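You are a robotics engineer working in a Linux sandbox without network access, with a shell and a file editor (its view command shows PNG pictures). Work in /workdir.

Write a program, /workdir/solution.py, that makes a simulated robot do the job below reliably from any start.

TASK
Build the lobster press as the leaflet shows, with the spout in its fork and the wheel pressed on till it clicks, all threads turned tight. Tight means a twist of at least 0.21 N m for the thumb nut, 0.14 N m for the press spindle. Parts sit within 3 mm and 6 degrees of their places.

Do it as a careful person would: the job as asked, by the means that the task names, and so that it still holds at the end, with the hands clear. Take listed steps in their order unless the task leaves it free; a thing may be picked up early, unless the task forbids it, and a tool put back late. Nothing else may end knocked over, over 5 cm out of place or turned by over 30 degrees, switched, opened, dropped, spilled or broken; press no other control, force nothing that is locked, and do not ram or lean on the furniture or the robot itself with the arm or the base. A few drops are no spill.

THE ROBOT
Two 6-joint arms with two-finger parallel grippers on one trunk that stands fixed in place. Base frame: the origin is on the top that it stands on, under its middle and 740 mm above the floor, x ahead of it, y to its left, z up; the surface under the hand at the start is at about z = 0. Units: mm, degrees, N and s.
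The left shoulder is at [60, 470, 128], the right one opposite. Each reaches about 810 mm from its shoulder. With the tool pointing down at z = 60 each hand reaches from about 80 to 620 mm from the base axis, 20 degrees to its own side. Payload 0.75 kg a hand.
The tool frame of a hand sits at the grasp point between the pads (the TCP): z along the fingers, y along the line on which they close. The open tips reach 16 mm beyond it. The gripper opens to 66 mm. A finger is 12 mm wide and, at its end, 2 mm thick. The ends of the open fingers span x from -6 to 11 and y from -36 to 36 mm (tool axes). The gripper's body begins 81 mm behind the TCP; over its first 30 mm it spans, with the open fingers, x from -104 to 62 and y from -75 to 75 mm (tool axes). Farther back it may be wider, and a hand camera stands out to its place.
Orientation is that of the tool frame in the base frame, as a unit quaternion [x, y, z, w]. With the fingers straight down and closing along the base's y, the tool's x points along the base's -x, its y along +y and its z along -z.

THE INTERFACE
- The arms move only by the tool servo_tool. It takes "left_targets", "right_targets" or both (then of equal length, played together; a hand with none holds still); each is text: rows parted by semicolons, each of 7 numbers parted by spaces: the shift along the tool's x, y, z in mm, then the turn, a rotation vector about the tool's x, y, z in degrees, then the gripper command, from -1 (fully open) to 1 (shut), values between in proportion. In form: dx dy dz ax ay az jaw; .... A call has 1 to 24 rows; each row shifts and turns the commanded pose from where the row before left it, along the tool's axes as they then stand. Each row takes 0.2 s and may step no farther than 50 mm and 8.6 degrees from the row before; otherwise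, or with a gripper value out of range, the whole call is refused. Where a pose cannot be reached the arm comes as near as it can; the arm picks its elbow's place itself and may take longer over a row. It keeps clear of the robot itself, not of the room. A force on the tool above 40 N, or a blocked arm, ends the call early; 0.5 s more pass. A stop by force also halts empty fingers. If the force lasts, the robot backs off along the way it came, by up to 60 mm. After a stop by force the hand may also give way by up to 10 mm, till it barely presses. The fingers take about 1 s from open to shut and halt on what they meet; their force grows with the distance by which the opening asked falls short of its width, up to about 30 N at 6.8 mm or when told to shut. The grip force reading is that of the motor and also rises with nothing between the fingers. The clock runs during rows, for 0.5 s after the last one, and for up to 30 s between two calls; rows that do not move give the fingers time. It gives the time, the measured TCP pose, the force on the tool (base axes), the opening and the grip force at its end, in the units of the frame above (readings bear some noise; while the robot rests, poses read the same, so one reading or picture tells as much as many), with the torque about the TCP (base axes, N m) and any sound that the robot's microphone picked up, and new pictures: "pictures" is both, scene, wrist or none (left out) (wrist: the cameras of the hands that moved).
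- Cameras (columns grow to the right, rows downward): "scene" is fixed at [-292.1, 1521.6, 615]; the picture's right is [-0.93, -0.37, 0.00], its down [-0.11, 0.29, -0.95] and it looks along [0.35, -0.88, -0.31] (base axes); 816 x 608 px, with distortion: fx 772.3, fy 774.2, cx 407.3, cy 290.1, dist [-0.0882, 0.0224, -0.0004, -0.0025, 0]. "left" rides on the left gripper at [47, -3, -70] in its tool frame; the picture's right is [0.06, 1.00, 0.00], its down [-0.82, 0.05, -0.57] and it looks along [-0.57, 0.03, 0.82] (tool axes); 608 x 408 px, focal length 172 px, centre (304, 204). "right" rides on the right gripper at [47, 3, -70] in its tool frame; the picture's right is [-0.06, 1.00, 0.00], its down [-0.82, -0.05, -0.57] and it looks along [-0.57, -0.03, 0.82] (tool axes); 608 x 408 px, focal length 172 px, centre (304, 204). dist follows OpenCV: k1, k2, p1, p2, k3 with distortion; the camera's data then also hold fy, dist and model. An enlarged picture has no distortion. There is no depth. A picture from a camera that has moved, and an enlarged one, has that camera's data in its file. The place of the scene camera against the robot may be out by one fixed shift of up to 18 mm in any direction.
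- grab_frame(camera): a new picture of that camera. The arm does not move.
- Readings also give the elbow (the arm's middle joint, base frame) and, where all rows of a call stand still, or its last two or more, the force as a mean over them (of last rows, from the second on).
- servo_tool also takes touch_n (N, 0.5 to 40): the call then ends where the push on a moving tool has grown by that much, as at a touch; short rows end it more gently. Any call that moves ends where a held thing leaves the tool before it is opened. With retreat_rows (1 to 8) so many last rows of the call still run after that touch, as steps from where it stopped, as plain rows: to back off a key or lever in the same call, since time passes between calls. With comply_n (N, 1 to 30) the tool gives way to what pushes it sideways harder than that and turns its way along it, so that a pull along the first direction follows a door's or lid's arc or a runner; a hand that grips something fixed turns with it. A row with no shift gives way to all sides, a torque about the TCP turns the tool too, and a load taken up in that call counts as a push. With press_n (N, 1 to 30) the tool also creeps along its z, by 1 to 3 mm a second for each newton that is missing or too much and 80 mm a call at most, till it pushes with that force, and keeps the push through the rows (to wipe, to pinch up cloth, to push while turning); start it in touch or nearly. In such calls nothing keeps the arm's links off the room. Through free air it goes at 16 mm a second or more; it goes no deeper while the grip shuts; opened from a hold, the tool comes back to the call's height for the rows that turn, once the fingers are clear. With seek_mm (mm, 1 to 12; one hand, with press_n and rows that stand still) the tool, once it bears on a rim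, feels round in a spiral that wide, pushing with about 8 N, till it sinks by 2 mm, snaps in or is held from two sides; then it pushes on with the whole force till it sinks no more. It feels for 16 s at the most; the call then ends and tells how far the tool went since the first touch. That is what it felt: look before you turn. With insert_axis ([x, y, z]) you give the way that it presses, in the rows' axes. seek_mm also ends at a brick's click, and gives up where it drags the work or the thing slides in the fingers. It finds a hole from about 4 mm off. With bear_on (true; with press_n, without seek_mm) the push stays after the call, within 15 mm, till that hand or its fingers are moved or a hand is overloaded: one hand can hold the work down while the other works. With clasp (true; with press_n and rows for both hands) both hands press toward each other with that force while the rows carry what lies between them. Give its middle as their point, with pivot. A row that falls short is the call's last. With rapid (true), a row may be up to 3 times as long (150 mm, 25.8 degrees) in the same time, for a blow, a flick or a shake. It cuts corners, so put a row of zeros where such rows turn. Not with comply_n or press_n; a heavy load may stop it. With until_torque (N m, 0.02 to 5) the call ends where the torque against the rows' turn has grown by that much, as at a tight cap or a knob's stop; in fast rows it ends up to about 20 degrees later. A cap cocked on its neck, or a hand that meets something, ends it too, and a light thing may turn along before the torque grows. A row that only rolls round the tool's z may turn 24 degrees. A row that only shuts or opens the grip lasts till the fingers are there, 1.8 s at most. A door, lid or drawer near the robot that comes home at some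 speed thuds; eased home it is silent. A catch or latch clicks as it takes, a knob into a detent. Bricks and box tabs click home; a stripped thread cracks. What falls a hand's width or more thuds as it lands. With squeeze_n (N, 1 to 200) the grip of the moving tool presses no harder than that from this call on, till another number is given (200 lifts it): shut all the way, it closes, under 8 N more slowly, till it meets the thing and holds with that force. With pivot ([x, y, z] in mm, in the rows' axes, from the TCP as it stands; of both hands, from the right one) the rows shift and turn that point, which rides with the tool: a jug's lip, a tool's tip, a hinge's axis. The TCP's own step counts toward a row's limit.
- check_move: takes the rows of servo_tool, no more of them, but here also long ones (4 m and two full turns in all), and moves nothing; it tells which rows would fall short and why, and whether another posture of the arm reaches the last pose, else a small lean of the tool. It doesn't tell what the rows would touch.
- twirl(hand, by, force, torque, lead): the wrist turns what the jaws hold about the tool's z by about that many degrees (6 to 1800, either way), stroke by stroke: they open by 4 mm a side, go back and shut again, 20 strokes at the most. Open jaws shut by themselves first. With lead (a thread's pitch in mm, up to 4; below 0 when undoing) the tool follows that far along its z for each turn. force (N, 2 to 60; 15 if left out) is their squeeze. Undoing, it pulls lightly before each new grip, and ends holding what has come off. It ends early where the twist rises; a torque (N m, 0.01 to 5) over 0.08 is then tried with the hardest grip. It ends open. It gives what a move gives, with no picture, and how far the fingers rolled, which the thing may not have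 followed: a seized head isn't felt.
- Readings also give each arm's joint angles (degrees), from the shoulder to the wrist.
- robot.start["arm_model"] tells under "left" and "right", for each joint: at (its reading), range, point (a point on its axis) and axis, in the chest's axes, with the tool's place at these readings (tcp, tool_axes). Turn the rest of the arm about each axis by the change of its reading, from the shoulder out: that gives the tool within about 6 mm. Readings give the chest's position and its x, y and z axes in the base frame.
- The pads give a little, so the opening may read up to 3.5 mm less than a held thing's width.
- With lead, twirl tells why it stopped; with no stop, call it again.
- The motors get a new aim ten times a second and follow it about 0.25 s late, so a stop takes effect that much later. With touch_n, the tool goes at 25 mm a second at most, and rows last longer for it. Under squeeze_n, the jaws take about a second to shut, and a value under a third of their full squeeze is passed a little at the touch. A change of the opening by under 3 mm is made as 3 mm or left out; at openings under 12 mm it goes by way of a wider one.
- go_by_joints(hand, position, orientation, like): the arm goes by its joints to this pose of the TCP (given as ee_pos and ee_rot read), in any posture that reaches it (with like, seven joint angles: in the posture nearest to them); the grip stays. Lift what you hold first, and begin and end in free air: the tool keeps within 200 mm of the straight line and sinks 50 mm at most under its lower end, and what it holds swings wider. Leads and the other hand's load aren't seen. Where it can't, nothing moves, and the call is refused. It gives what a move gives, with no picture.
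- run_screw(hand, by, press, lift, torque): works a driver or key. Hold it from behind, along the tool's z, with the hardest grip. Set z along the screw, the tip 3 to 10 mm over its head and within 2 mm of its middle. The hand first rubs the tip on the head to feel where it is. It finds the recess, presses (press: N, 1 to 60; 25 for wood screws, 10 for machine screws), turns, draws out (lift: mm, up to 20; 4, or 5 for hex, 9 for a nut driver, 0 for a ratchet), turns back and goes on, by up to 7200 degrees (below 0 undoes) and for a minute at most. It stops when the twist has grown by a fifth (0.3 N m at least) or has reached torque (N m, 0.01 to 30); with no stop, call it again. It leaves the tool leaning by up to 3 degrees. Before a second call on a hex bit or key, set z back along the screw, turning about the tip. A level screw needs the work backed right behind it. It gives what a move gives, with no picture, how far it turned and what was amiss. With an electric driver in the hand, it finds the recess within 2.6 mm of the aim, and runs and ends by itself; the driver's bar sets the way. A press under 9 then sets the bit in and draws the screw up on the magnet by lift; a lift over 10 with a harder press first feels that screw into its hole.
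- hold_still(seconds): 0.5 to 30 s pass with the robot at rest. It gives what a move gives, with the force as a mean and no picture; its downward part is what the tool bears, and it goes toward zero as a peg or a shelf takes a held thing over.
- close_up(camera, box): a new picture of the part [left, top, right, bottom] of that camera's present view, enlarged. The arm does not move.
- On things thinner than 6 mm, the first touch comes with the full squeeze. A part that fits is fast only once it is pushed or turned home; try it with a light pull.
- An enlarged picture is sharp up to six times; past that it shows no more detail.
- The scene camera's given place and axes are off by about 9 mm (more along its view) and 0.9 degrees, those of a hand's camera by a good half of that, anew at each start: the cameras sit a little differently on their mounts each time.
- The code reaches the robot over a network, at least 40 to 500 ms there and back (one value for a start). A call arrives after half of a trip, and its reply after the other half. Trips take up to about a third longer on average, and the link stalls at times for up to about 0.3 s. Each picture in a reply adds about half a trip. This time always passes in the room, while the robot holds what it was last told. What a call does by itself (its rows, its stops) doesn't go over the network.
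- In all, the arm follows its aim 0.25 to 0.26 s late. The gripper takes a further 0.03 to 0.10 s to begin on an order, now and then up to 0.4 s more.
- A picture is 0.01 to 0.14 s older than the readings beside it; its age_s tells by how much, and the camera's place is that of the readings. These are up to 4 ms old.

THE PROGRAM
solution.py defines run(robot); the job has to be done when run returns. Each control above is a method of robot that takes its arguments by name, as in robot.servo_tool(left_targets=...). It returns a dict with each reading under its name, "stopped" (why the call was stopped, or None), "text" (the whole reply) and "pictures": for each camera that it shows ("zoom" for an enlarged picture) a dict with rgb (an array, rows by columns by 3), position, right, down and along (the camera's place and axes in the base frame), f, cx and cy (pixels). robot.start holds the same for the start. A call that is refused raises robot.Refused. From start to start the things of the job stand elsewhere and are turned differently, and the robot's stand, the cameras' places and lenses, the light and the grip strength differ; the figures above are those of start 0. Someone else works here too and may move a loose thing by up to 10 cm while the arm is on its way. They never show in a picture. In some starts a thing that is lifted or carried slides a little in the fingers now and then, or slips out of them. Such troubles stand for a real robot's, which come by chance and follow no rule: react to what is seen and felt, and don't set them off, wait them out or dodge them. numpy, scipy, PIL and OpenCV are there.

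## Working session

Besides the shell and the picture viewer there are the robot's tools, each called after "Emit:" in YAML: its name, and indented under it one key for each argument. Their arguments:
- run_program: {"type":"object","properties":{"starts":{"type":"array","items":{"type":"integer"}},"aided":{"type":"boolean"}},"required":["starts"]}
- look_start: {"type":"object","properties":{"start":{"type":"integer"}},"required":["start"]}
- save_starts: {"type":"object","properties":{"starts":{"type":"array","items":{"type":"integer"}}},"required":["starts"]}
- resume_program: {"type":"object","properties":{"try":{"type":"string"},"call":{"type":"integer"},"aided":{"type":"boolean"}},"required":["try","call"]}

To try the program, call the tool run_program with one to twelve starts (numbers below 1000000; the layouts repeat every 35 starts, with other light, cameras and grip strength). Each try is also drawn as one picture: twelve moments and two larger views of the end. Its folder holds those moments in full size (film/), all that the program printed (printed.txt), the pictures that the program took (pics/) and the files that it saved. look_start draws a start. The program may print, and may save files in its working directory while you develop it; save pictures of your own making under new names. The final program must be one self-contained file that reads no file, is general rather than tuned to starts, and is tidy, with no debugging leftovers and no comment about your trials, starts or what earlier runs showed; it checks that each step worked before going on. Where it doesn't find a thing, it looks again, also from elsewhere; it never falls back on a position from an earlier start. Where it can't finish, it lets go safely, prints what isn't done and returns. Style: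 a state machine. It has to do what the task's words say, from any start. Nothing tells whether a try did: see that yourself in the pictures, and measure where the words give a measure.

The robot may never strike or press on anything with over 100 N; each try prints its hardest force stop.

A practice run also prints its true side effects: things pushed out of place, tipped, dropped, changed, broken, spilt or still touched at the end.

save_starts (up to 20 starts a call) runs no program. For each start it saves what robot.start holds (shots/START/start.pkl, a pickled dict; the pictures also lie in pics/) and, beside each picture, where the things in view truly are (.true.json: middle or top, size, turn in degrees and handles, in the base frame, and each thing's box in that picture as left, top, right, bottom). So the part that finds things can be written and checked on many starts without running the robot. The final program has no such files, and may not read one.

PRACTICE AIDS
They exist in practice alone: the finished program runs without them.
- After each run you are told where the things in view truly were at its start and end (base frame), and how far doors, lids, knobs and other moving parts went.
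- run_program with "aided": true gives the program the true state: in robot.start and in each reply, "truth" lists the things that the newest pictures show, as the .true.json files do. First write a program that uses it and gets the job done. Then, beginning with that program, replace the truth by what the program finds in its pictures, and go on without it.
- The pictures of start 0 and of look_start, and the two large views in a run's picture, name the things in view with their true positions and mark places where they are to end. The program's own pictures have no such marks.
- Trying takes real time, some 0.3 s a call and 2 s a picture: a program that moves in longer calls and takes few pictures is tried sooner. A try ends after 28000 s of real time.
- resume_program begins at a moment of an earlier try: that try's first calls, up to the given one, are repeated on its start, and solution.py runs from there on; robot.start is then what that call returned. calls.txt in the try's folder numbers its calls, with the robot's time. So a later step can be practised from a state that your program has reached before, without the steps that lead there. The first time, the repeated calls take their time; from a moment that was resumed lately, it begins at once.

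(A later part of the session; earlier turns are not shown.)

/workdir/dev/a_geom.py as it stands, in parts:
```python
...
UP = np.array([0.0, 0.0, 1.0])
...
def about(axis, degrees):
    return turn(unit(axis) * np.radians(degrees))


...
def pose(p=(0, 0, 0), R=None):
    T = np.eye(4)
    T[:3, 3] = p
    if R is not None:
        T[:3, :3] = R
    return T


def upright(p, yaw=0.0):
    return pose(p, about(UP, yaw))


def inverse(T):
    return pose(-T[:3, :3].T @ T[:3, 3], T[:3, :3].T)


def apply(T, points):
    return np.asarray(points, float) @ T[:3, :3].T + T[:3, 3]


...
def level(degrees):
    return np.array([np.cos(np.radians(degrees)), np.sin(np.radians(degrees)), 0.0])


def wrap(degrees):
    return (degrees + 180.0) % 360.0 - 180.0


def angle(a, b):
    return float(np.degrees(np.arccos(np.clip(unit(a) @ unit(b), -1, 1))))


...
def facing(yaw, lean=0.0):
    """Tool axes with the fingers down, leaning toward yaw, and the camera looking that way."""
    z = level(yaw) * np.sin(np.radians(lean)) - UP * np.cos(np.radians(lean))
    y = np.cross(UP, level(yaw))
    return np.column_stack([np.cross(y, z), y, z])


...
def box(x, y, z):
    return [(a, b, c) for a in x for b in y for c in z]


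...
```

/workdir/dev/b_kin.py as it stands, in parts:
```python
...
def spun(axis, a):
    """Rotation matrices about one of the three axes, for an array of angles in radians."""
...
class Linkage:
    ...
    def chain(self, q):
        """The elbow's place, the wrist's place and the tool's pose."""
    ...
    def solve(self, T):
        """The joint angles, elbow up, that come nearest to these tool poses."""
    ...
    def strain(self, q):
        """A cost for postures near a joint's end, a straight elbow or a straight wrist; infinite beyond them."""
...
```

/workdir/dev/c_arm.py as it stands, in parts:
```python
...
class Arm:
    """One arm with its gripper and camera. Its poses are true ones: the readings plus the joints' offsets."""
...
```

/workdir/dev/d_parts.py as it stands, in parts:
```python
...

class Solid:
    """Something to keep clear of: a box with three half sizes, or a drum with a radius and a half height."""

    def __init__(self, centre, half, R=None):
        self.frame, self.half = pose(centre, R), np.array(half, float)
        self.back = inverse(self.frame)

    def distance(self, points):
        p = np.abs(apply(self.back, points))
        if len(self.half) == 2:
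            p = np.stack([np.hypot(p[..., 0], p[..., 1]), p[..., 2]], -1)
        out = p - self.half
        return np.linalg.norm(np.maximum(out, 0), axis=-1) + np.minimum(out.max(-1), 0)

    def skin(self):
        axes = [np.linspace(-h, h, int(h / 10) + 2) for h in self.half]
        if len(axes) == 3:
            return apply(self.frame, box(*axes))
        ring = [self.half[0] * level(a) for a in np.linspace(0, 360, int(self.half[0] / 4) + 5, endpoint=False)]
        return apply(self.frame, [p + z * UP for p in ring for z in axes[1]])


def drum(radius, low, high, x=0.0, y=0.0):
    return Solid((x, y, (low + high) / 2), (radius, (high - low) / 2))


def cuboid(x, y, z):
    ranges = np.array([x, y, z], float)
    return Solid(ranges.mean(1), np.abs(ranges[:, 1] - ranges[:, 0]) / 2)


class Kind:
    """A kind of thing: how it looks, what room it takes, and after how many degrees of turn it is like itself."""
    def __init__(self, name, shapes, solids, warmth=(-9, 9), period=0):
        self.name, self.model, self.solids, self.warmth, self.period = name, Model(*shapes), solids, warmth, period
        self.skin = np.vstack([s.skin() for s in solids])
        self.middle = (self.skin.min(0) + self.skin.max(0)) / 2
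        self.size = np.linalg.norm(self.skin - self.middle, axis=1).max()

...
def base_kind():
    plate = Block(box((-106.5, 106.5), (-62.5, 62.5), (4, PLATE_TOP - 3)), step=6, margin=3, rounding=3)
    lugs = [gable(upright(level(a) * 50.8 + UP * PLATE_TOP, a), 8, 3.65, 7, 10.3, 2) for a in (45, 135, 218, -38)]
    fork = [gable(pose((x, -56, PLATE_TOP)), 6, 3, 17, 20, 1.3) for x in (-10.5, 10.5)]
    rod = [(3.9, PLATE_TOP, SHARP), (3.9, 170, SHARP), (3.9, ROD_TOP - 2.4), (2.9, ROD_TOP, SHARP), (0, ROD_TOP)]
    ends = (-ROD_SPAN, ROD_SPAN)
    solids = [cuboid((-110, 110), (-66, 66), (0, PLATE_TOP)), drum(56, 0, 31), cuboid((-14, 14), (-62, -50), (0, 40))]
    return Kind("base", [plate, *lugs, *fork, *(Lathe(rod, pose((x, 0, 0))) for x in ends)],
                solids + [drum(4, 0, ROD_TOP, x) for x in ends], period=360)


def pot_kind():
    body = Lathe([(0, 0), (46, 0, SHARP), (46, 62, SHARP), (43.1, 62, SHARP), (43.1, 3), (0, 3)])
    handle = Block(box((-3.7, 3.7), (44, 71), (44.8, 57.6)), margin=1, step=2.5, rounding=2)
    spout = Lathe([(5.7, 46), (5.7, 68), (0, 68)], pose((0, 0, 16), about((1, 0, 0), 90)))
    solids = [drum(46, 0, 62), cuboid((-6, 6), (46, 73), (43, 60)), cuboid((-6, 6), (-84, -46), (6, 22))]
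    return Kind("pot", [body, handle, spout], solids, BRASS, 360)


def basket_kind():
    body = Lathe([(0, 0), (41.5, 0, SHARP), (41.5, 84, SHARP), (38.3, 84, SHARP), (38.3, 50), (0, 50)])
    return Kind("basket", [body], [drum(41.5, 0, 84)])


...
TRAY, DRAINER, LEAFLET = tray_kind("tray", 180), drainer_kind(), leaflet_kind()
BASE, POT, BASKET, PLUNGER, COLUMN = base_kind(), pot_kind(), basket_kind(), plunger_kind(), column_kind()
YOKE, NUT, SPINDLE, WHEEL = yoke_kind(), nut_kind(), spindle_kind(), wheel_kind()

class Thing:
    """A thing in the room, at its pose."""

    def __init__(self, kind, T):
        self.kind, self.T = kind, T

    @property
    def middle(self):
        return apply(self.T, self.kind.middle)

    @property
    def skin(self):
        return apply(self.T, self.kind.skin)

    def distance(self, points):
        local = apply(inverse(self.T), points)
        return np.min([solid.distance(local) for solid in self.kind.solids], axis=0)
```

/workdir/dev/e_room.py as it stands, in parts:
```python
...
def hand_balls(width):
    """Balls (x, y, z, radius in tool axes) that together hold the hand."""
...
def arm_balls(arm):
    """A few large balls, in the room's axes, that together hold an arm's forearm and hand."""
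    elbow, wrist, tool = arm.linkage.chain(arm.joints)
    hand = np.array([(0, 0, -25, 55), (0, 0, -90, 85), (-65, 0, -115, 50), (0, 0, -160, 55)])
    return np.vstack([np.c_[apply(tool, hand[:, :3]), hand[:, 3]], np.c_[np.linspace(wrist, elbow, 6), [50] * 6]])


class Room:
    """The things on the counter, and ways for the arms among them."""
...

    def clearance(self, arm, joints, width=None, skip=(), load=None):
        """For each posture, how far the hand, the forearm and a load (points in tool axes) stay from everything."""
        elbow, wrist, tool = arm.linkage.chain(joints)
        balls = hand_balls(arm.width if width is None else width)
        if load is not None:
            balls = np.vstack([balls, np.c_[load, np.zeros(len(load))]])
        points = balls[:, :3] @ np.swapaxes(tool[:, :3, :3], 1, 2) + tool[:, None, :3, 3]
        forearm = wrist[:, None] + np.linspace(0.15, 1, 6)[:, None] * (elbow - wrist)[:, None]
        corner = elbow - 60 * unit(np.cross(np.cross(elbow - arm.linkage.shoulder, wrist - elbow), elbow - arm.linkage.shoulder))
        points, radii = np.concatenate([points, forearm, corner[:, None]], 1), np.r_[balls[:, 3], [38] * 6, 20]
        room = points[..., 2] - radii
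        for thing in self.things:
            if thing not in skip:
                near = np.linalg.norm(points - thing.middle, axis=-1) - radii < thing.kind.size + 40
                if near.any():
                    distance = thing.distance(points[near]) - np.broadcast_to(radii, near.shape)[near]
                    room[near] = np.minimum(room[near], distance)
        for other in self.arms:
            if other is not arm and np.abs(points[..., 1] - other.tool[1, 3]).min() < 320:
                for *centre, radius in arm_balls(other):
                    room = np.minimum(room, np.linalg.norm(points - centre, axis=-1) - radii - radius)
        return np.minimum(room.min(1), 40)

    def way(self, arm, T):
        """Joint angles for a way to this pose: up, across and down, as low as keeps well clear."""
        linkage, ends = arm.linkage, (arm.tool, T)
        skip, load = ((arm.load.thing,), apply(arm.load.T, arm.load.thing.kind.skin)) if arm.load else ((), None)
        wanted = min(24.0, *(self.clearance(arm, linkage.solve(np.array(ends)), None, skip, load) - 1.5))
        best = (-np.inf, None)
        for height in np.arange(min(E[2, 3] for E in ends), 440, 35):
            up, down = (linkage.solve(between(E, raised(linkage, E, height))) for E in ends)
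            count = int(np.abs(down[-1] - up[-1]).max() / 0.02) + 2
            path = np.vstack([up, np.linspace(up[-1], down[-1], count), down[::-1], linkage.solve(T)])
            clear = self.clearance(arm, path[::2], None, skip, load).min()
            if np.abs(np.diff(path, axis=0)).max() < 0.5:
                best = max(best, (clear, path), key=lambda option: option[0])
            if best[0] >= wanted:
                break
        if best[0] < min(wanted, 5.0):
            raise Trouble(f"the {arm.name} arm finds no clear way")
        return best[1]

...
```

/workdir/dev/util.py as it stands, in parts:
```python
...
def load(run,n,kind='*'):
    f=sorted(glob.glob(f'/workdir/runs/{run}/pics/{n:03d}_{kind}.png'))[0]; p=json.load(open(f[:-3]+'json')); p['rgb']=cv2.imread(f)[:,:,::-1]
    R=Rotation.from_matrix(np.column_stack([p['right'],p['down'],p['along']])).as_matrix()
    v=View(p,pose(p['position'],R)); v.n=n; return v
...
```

View /workdir/v/a.png

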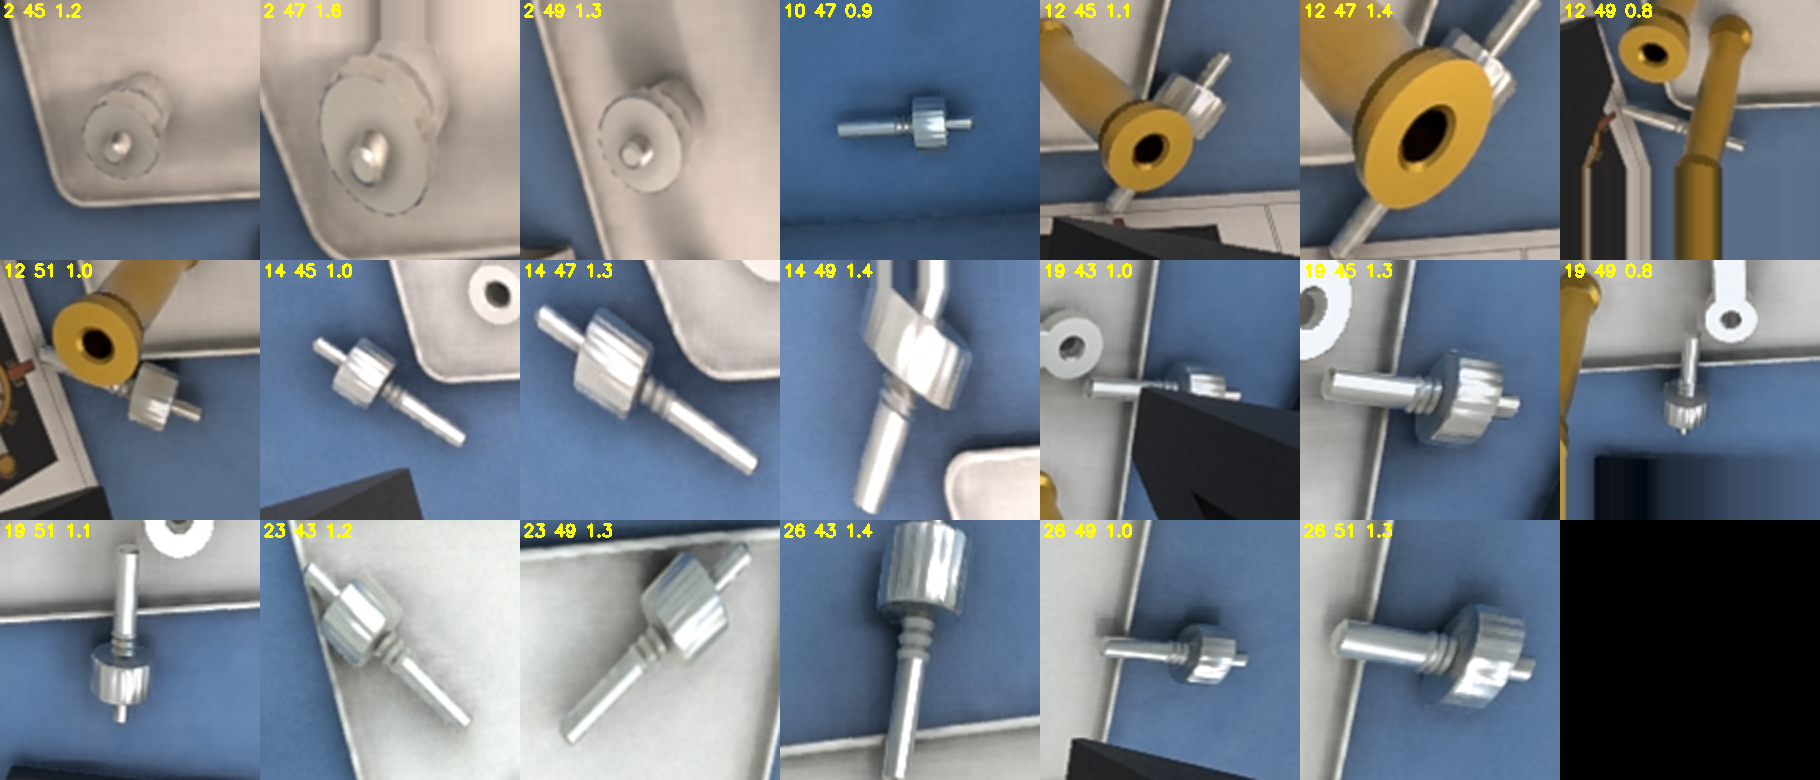

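```bash
cd /workdir/dev; python3 - <<'E'
t=open('d_parts.py').read()
a=t.index('class Solid:'); b=t.index('def cuboid(')
t=t[:a]+'''class Solid:
    """Something to keep clear of: a box with three half sizes, or with two, a rectangle swept round a circle."""

    def __init__(self, centre, half, R=None, circle=0.0):
        self.frame, self.half, self.circle = pose(centre, R), np.array(half, float), circle
        self.back = inverse(self.frame)

    def distance(self, points):
        p = apply(self.back, points)
        if len(self.half) == 2:
            p = np.stack([np.hypot(p[..., 0], p[..., 1]) - self.circle, p[..., 2]], -1)
        out = np.abs(p) - self.half
        return np.linalg.norm(np.maximum(out, 0), axis=-1) + np.minimum(out.max(-1), 0)

    def skin(self):
        axes = [np.linspace(-h, h, int(h / 10) + 2) for h in self.half]
        if len(axes) == 3:
            return apply(self.frame, box(*axes))
        radius = self.circle + self.half[0]
        ring = [radius * level(a) for a in np.linspace(0, 360, 4 * int(radius / 16 + 2), endpoint=False)]
        return apply(self.frame, [p + z * UP for p in ring for z in axes[1]])


def drum(radius, low, high, x=0.0, y=0.0):
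    return Solid((x, y, (low + high) / 2), (radius, (high - low) / 2))


def tube(inner, outer, low, high):
    return Solid((0, 0, (low + high) / 2), ((outer - inner) / 2, (high - low) / 2), circle=(outer + inner) / 2)


'''+t[b:]
t=t.replace("solids = [drum(46, 0, 62), cuboid","solids = [tube(43, 46, 0, 62), cuboid")
t=t.replace("[drum(41.5, 0, 84)])","[tube(38.3, 41.5, 0, 84), drum(39, 0, 60)])")
t=t.replace("drum(56, 0, 31)","tube(47, 56, 0, 31)")
t=t.replace('''class Thing:''','''class Group:
    """Several things seen as one model, in the frame of the first."""

    def __init__(self, things):
        self.members = [(thing.kind.model, inverse(things[0].T) @ thing.T) for thing in things]

    def all_edges(self, eye):
        parts = []
        for model, T in self.members:
            points, sight, outward = model.all_edges(apply(inverse(T), eye))
            parts.append((apply(T, points), sight @ T[:3, :3].T, outward @ T[:3, :3].T))
        return tuple(np.vstack(column) for column in zip(*parts))

    def hides(self, points, eye):
        hidden = np.zeros(len(points), bool)
        for model, T in self.members:
            hidden[~hidden] = model.hides(apply(inverse(T), points[~hidden]), apply(inverse(T), eye))
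        return hidden


class Thing:''')
open('d_parts.py','w').write(t)

t=open('e_room.py').read()
a=t.index('    def clearance('); b=t.index('    def way(')
t=t[:a]+'''    def gaps(self, arm, joints, width=None, skip=(), load=None):
        """For each posture, how far each ball of the arm and each point of a load (in tool axes) is from everything."""
        elbow, wrist, tool = arm.linkage.chain(joints)
        balls = hand_balls(arm.width if width is None else width)
        if load is not None:
            balls = np.vstack([balls, np.c_[load, np.zeros(len(load))]])
        points = balls[:, :3] @ np.swapaxes(tool[:, :3, :3], 1, 2) + tool[:, None, :3, 3]
        forearm = wrist[:, None] + np.linspace(0.15, 1, 6)[:, None] * (elbow - wrist)[:, None]
        corner = arm.linkage.shoulder + arm.linkage.upper * (spun(2, joints[:, 0]) @ spun(1, joints[:, 1]))[..., 2]
        points, radii = np.concatenate([points, forearm, corner[:, None]], 1), np.r_[balls[:, 3], [38] * 6, 22]
        gaps = np.minimum(points[..., 2] - radii, 40)
        radii = np.broadcast_to(radii, gaps.shape)
        for thing in self.things:
            near = ((points + radii[..., None] > thing.bounds[0] - 40)
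                    & (points - radii[..., None] < thing.bounds[1] + 40)).all(-1)
            if thing not in skip and near.any():
                gaps[near] = np.minimum(gaps[near], thing.distance(points[near]) - radii[near])
        for other in self.arms:
            if other is not arm and np.abs(points[..., 1] - other.tool[1, 3]).min() < 280:
                for *centre, radius in arm_balls(other):
                    gaps = np.minimum(gaps, np.linalg.norm(points - centre, axis=-1) - radii - radius)
        return gaps

    def clearance(self, arm, joints, width=None, skip=(), load=None):
        return self.gaps(arm, joints, width, skip, load).min(1)

'''+t[b:]
open('e_room.py','w').write(t)
t=open('d_parts.py').read()
t=t.replace('''    def distance(self, points):
        local''','''    @property
    def bounds(self):
        corners = apply(self.T, self.kind.corners)
        return corners.min(0), corners.max(0)

    def distance(self, points):
        local''')
t=t.replace('''        self.middle = (self.skin.min(0) + self.skin.max(0)) / 2
''','''        self.corners = np.array(box(*zip(self.skin.min(0), self.skin.max(0))))
        self.middle = self.corners.mean(0)
''')
open('d_parts.py','w').write(t)
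E
cat > h_grip.py <<'E'
from g_find import *


# ------------------------------------------------------------------ choosing grips

PINCH = np.array([3.0, 0.0, 10.0])
BACK_OFF = 70.0
HOVER = 40.0


def pinching(point, R, depth=0.0):
    """The tool's pose with these axes that pinches at a point, reaching `depth` mm further past it."""
    return pose(point - R @ (PINCH - depth * UP), R)


class Grips:
    """The ways to hold a kind of thing: tool poses in its frame, and how little each is liked."""

    def __init__(self, options, width, opening, turns):
        self.poses, self.costs = (np.array(column) for column in zip(*options))
        self.width, self.opening = width, opening
        self.turns = np.array([upright((0, 0, 0), yaw) for yaw in turns])


def rim_grips(radius, height, places, turns):
    options = [(pinching(radius * level(a) + height * UP, facing(a + side, lean)), (lean / 25) ** 2)
               for a in places for side in (-90, 90) for lean in (0, -12, 12, -24, 24)]
    return Grips(options, 3.0, 24.0, turns)


def round_grips(width, heights, leans, turns=range(0, 360, 15), yaws=(0,), opening=None):
    """Grips across a round body; heights and leans map to their costs."""
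    options = [(pinching(height * UP, facing(yaw, lean)), heights[height] + leans[lean] + (wrap(2 * yaw) / 120) ** 2)
               for height in heights for lean in leans for yaw in yaws]
    return Grips(options, width, opening or width + 18.0, turns)


def leaning(most, step, scale):
    return {lean: (lean / scale) ** 2 for lean in range(-most, most + 1, step)}


GRIPS = {
    POT: rim_grips(44.5, 42, [a for a in range(0, 360, 15) if abs(a - 90) > 25], (0,)),
    BASKET: rim_grips(40, 69, (0,), range(0, 360, 15)),
    PLUNGER: round_grips(22, {26: 0}, leaning(30, 10, 25)),
    COLUMN: round_grips(19, {100: 0, 85: 0.2}, {s * a: ((a - 50) / 40) ** 2 for a in range(35, 80, 10) for s in (1, -1)}),
    YOKE: round_grips(39.6, {11: 0}, leaning(40, 10, 35), (0, 180), range(-45, 46, 15), 56.0),
    NUT: round_grips(27.2, {9: 0}, leaning(40, 10, 30)),
    SPINDLE: round_grips(30, {57: 0}, leaning(110, 10, 90)),
    WHEEL: round_grips(23.6, {25: 0}, leaning(20, 10, 15), range(0, 360, 30)),
}


class Plan:
    """Which arm takes a thing by which grip (the tool's pose in its frame), and at which pose it is to end."""

    def __init__(self, cost, arm, grip, end):
        self.cost, self.arm, self.grip, self.end = cost, arm, grip, end


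def backed(T, distance):
    return T @ pose((0, 0, -distance))


def lifted(T, height):
    return pose(UP * height) @ T


def effort(room, arm, poses, opening, rise, skip):
    """The cost of coming to these tool poses along the fingers and of going so far up from them."""
    flat = poses.reshape(-1, 4, 4)
    joints = arm.linkage.solve(np.array([flat, backed(flat, BACK_OFF / 2), backed(flat, BACK_OFF), lifted(flat, rise)]))
    cost = arm.linkage.strain(joints).max(0)
    cost[np.abs(joints - joints[0]).max((0, 2)) > 1.3] = np.inf
    for q, margin in zip(joints, (0.0, 3.0, 6.0)):
        able = np.flatnonzero(np.isfinite(cost))
        if len(able):
            gaps = room.gaps(arm, q[able], opening, skip) - margin
            crowding = 0.25 * (np.maximum(1 - gaps / 10, 0) ** 2).sum(1)
            cost[able] += np.where(gaps.min(1) > 0.7, crowding, np.inf)
    return cost.reshape(poses.shape[:-2])


def plans(room, thing, start, lift, ends, drop):
    """For each arm, the best way to carry a thing from a pose to one of several others, if there is any."""
    grips, found = GRIPS[thing.kind], []
    held = grips.turns[None] @ grips.poses[:, None]
    goals = (np.array(ends)[:, None] @ grips.turns).reshape(-1, 4, 4)
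    for arm in room.arms:
        taking = effort(room, arm, start @ held, grips.opening, lift, (thing,))
        able = np.flatnonzero(np.isfinite(taking).any(1))
        if len(able):
            leaving = effort(room, arm, goals @ grips.poses[able, None], grips.opening, drop + HOVER, (thing,))
            costs = grips.costs[able] + taking[able].min(1) + leaving.min(1)
            k = costs.argmin()
            turn_in = taking[able[k]].argmin()
            end = goals[leaving[k].argmin()] @ inverse(grips.turns[turn_in])
            found.append(Plan(costs[k], arm, held[able[k], turn_in], end))
    return sorted((plan for plan in found if np.isfinite(plan.cost)), key=lambda plan: plan.cost)
E
cat > truthroom.py <<'E'
NAME={'lobster press leaflet':LEAFLET,'pot tray':TRAY,'peg drainer':DRAINER,'juice pot':POT,'shell basket':BASKET,'plunger':PLUNGER,'hand wheel':WHEEL,'column':COLUMN,'yoke':YOKE,'press spindle':SPINDLE,'thumb nut':NUT,'press base':BASE}
def true_things(start):
    import json
    out=[]
    for t in json.load(open(f'/workdir/shots/{start%35}/pics/000_scene.true.json'))['things']:
        k=NAME.get(t['name'])
        if k is None: continue
        R=about(UP,t['yaw']); c=np.array(t['centre'])
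        if k is SPINDLE and t['tilt']>45: R=SPIN.get(start%35,1)
        if k is SPINDLE and t['tilt']>45: R=about(UP,t['yaw']+90*R)@about((0,1,0),t['tilt'])
        T=pose(c-R@k.middle,R)
        if k in (BASE,TRAY,DRAINER,LEAFLET): T[:3,3]=[*c[:2],0]
        out.append(Thing(k,T))
    return out
SPIN={}
E
cat > t_plan.py <<'E'
import sys,time; sys.path.insert(0,'/workdir/dev')
from util import *
from h_grip import *
exec(open('/workdir/dev/truthroom.py').read())
class Rb: pass
STEPS=[(POT,(0,0,20),12,25),(BASKET,(0,0,23),59,25),(PLUNGER,(0,0,86),21,25),(COLUMN,(85,0,20),164,70),(COLUMN,(-85,0,20),164,70),(YOKE,(0,0,155),29,25),(NUT,(85,0,178),6,25),(NUT,(-85,0,178),6,25),(SPINDLE,(0,0,141),36,40),(WHEEL,(0,0,197),13,25)]
for s in map(int,sys.argv[1:]):
    rb=Rb(); rb.start=pickle.load(open(f'/workdir/shots/{s}/start.pkl','rb')); arms=[Arm(rb,n) for n in('left','right')]; room=Room(arms)
    for a,g in zip(arms,(1,-1)): a.read=a.linkage.solve(pose((330,g*450,280),facing(0)))
    th=true_things(s); room.things+=th; B=[t for t in th if t.kind is BASE][0]; done=[]; out=[]; t0=time.time()
    for k,p,drop,lift in STEPS:
        seat=B.T@pose(p); opts=[(pl.cost,pl,t) for t in th if t.kind is k and t not in done for pl in plans(room,t,t.T,lift,[seat],drop)]
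        if opts:
            c,pl,t=min(opts,key=lambda o:o[0]); z=(pl.end@pl.grip)[:3,:3]; out.append(f"{k.name[:3]} {pl.arm.name[0]} {c:.1f} l{angle(z[:,2],-UP)*-np.sign(z[2,0]-1e-6):.0f}")
        else: t=[t for t in th if t.kind is k and t not in done][0]; out.append(f'{k.name[:3]} NONE')
        t.T=seat; done.append(t)
    print(s,f'{time.time()-t0:.0f}s',' | '.join(out),flush=True)
E
cd ..; (python3 dev/t_plan.py $(seq 0 17) > /tmp/p1 & python3 dev/t_plan.py $(seq 18 34) > /tmp/p2; wait); cat /tmp/p1 /tmp/p2
```

```text
0 1s pot l 0.1 l0 | bas l 0.0 l0 | plu l 0.0 l0 | col r 0.0 l-45 | col r 0.0 l-45 | yok r 1.5 l-20 | nut r 1.6 l-20 | nut r 1.3 l-20 | spi r 0.6 l60 | whe l 0.4 l10
1 1s pot l 0.1 l0 | bas l 0.0 l0 | plu l 0.0 l0 | col r 0.0 l55 | col l 0.0 l55 | yok r 1.7 l-30 | nut l 1.0 l10 | nut r 2.0 l-30 | spi r 0.9 l50 | whe l 0.2 l0
2 1s pot l 0.0 l0 | bas l 0.0 l0 | plu l 0.0 l0 | col r 0.0 l55 | col r 0.4 l65 | yok r 1.7 l-40 | nut r 1.4 l-20 | nut NONE | spi r 0.3 l40 | whe l 0.4 l10
3 2s pot l 0.0 l0 | bas l 0.0 l0 | plu l 0.0 l0 | col r 0.0 l45 | col l 1.4 l-75 | yok r 1.0 l30 | nut r 1.0 l-10 | nut NONE | spi NONE | whe l 0.5 l10
4 1s pot l 0.1 l0 | bas l 0.0 l0 | plu l 0.0 l0 | col r 0.0 l45 | col r 0.5 l55 | yok r 0.6 l20 | nut r 0.8 l-10 | nut r 2.7 l-40 | spi r 1.1 l70 | whe l 0.2 l0
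5 1s pot l 0.0 l0 | bas l 0.0 l0 | plu l 0.0 l0 | col l 0.0 l55 | col r 0.0 l-55 | yok l 0.7 l-20 | nut NONE | nut r 1.9 l-30 | spi r 1.0 l80 | whe l 0.1 l0
6 2s pot l 0.0 l0 | bas l 0.0 l0 | plu l 0.0 l0 | col r 0.0 l45 | col r 1.0 l55 | yok r 0.8 l30 | nut r 0.8 l-10 | nut r 3.5 l40 | spi r 1.2 l-60 | whe l 0.3 l0
7 2s pot l 0.0 l0 | bas l 0.0 l0 | plu l 0.0 l0 | col r 0.0 l45 | col r 0.0 l55 | yok r 1.2 l20 | nut r 1.2 l-20 | nut r 1.7 l-30 | spi r 0.3 l-40 | whe l 0.4 l10
8 2s pot l 0.1 l0 | bas l 0.0 l0 | plu l 0.0 l0 | col r 0.0 l45 | col r 0.6 l55 | yok r 0.5 l-20 | nut r 0.8 l-10 | nut l 1.2 l-20 | spi r 0.8 l70 | whe l 0.3 l0
9 2s pot l 0.1 l0 | bas l 0.0 l0 | plu l 0.0 l0 | col r 0.0 l-45 | col r 0.0 l-55 | yok r 1.3 l-30 | nut r 1.2 l-20 | nut r 2.4 l-40 | spi NONE | whe l 0.8 l10
10 2s pot l 0.0 l0 | bas l 0.0 l0 | plu l 0.0 l0 | col r 0.0 l-55 | col r 0.0 l-55 | yok r 2.2 l40 | nut l 1.3 l20 | nut r 2.0 l-30 | spi r 2.2 l-90 | whe l 0.1 l0
11 2s pot l 0.0 l0 | bas l 0.0 l0 | plu l 0.0 l0 | col r 0.0 l45 | col r 0.4 l-65 | yok r 0.8 l30 | nut r 0.9 l-10 | nut NONE | spi r 0.4 l-40 | whe l 0.5 l10
12 1s pot l 0.1 l0 | bas l 0.0 l0 | plu l 0.0 l0 | col r 0.0 l45 | col r 0.1 l55 | yok r 1.9 l30 | nut l 1.0 l-10 | nut r 2.7 l-40 | spi l 1.6 l-60 | whe l 0.2 l0
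13 1s pot l 0.0 l0 | bas l 0.0 l0 | plu l 0.0 l0 | col r 0.0 l55 | col r 0.0 l55 | yok r 1.7 l-30 | nut r 1.7 l-30 | nut NONE | spi r 1.7 l80 | whe l 0.8 l10
14 1s pot l 0.0 l0 | bas l 0.0 l0 | plu l 0.0 l0 | col r 0.0 l45 | col r 0.8 l55 | yok r 1.0 l-30 | nut r 0.8 l-10 | nut l 1.6 l20 | spi NONE | whe l 0.3 l0
15 1s pot l 0.0 l0 | bas l 0.0 l0 | plu l 0.0 l0 | col l 0.0 l55 | col r 0.0 l45 | yok r 1.3 l30 | nut l 1.3 l-20 | nut r 1.2 l-20 | spi r 0.8 l-80 | whe l 0.3 l0
16 2s pot l 0.0 l0 | bas l 0.0 l0 | plu l 0.0 l0 | col r 0.0 l45 | col r 0.2 l65 | yok r 0.9 l-30 | nut r 1.1 l-20 | nut r 3.4 l-40 | spi r 0.4 l-50 | whe l 1.0 l-10
17 2s pot l 0.0 l0 | bas l 0.0 l0 | plu l 0.0 l0 | col r 0.0 l45 | col r 0.4 l-65 | yok r 0.9 l-30 | nut r 1.1 l-20 | nut NONE | spi r 0.3 l-50 | whe l 0.6 l10
18 2s pot l 0.1 l0 | bas l 0.0 l0 | plu l 0.0 l0 | col l 0.1 l-55 | col r 0.0 l-55 | yok NONE | nut l 1.5 l20 | nut r 1.7 l-30 | spi r 1.3 l60 | whe l 0.4 l10
19 2s pot l 0.1 l0 | bas l 0.0 l0 | plu l 0.0 l0 | col r 0.0 l55 | col r 0.2 l65 | yok r 2.1 l40 | nut r 1.7 l-30 | nut r 3.0 l-40 | spi r 1.2 l70 | whe l 0.5 l10
20 1s pot l 0.1 l0 | bas l 0.0 l0 | plu l 0.0 l0 | col l 0.1 l55 | col r 0.0 l45 | yok r 0.9 l30 | nut NONE | nut r 1.2 l-10 | spi r 1.9 l-80 | whe l 0.5 l10
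21 1s pot l 0.0 l0 | bas l 0.0 l0 | plu l 0.1 l0 | col r 0.0 l45 | col r 0.1 l55 | yok r 0.9 l30 | nut r 1.1 l-20 | nut r 2.5 l-40 | spi r 1.5 l-80 | whe l 1.8 l20
22 1s pot l 0.1 l0 | bas l 0.0 l0 | plu l 0.0 l0 | col l 0.1 l55 | col r 0.0 l45 | yok r 1.1 l-30 | nut l 2.8 l40 | nut r 1.1 l-20 | spi NONE | whe l 0.8 l10
23 1s pot l 0.1 l0 | bas l 0.0 l0 | plu l 0.0 l0 | col l 0.0 l-55 | col r 0.0 l45 | yok l 1.7 l20 | nut l 1.8 l20 | nut r 1.1 l-10 | spi r 0.5 l60 | whe l 0.3 l0
24 2s pot l 0.1 l0 | bas l 0.0 l0 | plu l 0.0 l0 | col r 0.0 l45 | col r 0.0 l-55 | yok r 1.3 l20 | nut r 1.3 l-20 | nut r 2.0 l-30 | spi r 0.6 l-50 | whe l 0.2 l0
25 1s pot l 0.1 l0 | bas l 0.0 l0 | plu l 0.0 l0 | col r 0.0 l55 | col r 0.1 l-55 | yok r 1.3 l-30 | nut r 1.3 l-20 | nut r 2.4 l-40 | spi r 1.0 l-70 | whe l 0.5 l10
26 1s pot l 0.1 l0 | bas l 0.0 l0 | plu l 0.0 l0 | col r 0.0 l-45 | col r 0.0 l55 | yok r 1.5 l30 | nut r 1.5 l-20 | nut NONE | spi r 2.4 l-80 | whe l 0.5 l10
27 1s pot l 0.1 l0 | bas l 0.0 l0 | plu l 0.0 l0 | col r 0.0 l45 | col r 1.0 l55 | yok r 0.5 l-20 | nut r 0.8 l-10 | nut r 2.9 l40 | spi r 0.2 l-40 | whe l 0.4 l10
28 1s pot l 0.1 l0 | bas l 0.0 l0 | plu l 0.0 l0 | col r 0.0 l-55 | col r 0.0 l-45 | yok r 1.4 l30 | nut r 2.4 l-40 | nut r 1.3 l-20 | spi r 0.7 l-70 | whe l 0.5 l10
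29 1s pot l 0.1 l0 | bas l 0.0 l0 | plu l 0.0 l0 | col r 0.0 l45 | col r 0.3 l55 | yok r 0.9 l-30 | nut r 1.1 l-20 | nut NONE | spi NONE | whe l 0.2 l0
30 2s pot l 0.0 l0 | bas l 0.0 l0 | plu l 0.0 l0 | col l 0.0 l45 | col l 0.0 l45 | yok r 1.2 l20 | nut r 1.1 l-10 | nut r 1.8 l-30 | spi NONE | whe l 0.4 l10
31 1s pot l 0.1 l0 | bas l 0.0 l0 | plu l 0.0 l0 | col r 0.0 l55 | col r 0.0 l45 | yok r 0.7 l-20 | nut r 1.7 l-30 | nut r 1.0 l-10 | spi r 0.6 l60 | whe l 0.6 l10
32 1s pot l 0.0 l0 | bas l 0.0 l0 | plu l 0.0 l0 | col r 0.0 l-45 | col r 0.0 l-55 | yok r 1.9 l-30 | nut l 1.3 l20 | nut r 1.6 l-30 | spi NONE | whe l 0.4 l10
33 1s pot l 0.0 l0 | bas l 0.0 l0 | plu l 0.0 l0 | col r 0.0 l-55 | col r 0.0 l45 | yok r 1.3 l20 | nut l 1.2 l-20 | nut r 1.4 l-20 | spi r 1.6 l60 | whe l 0.2 l0
34 1s pot l 0.0 l0 | bas l 0.0 l0 | plu l 0.0 l0 | col l 0.0 l-55 | col r 0.0 l45 | yok r 1.2 l20 | nut l 1.6 l20 | nut r 1.3 l-20 | spi r 1.9 l90 | whe l 0.2 l0
```

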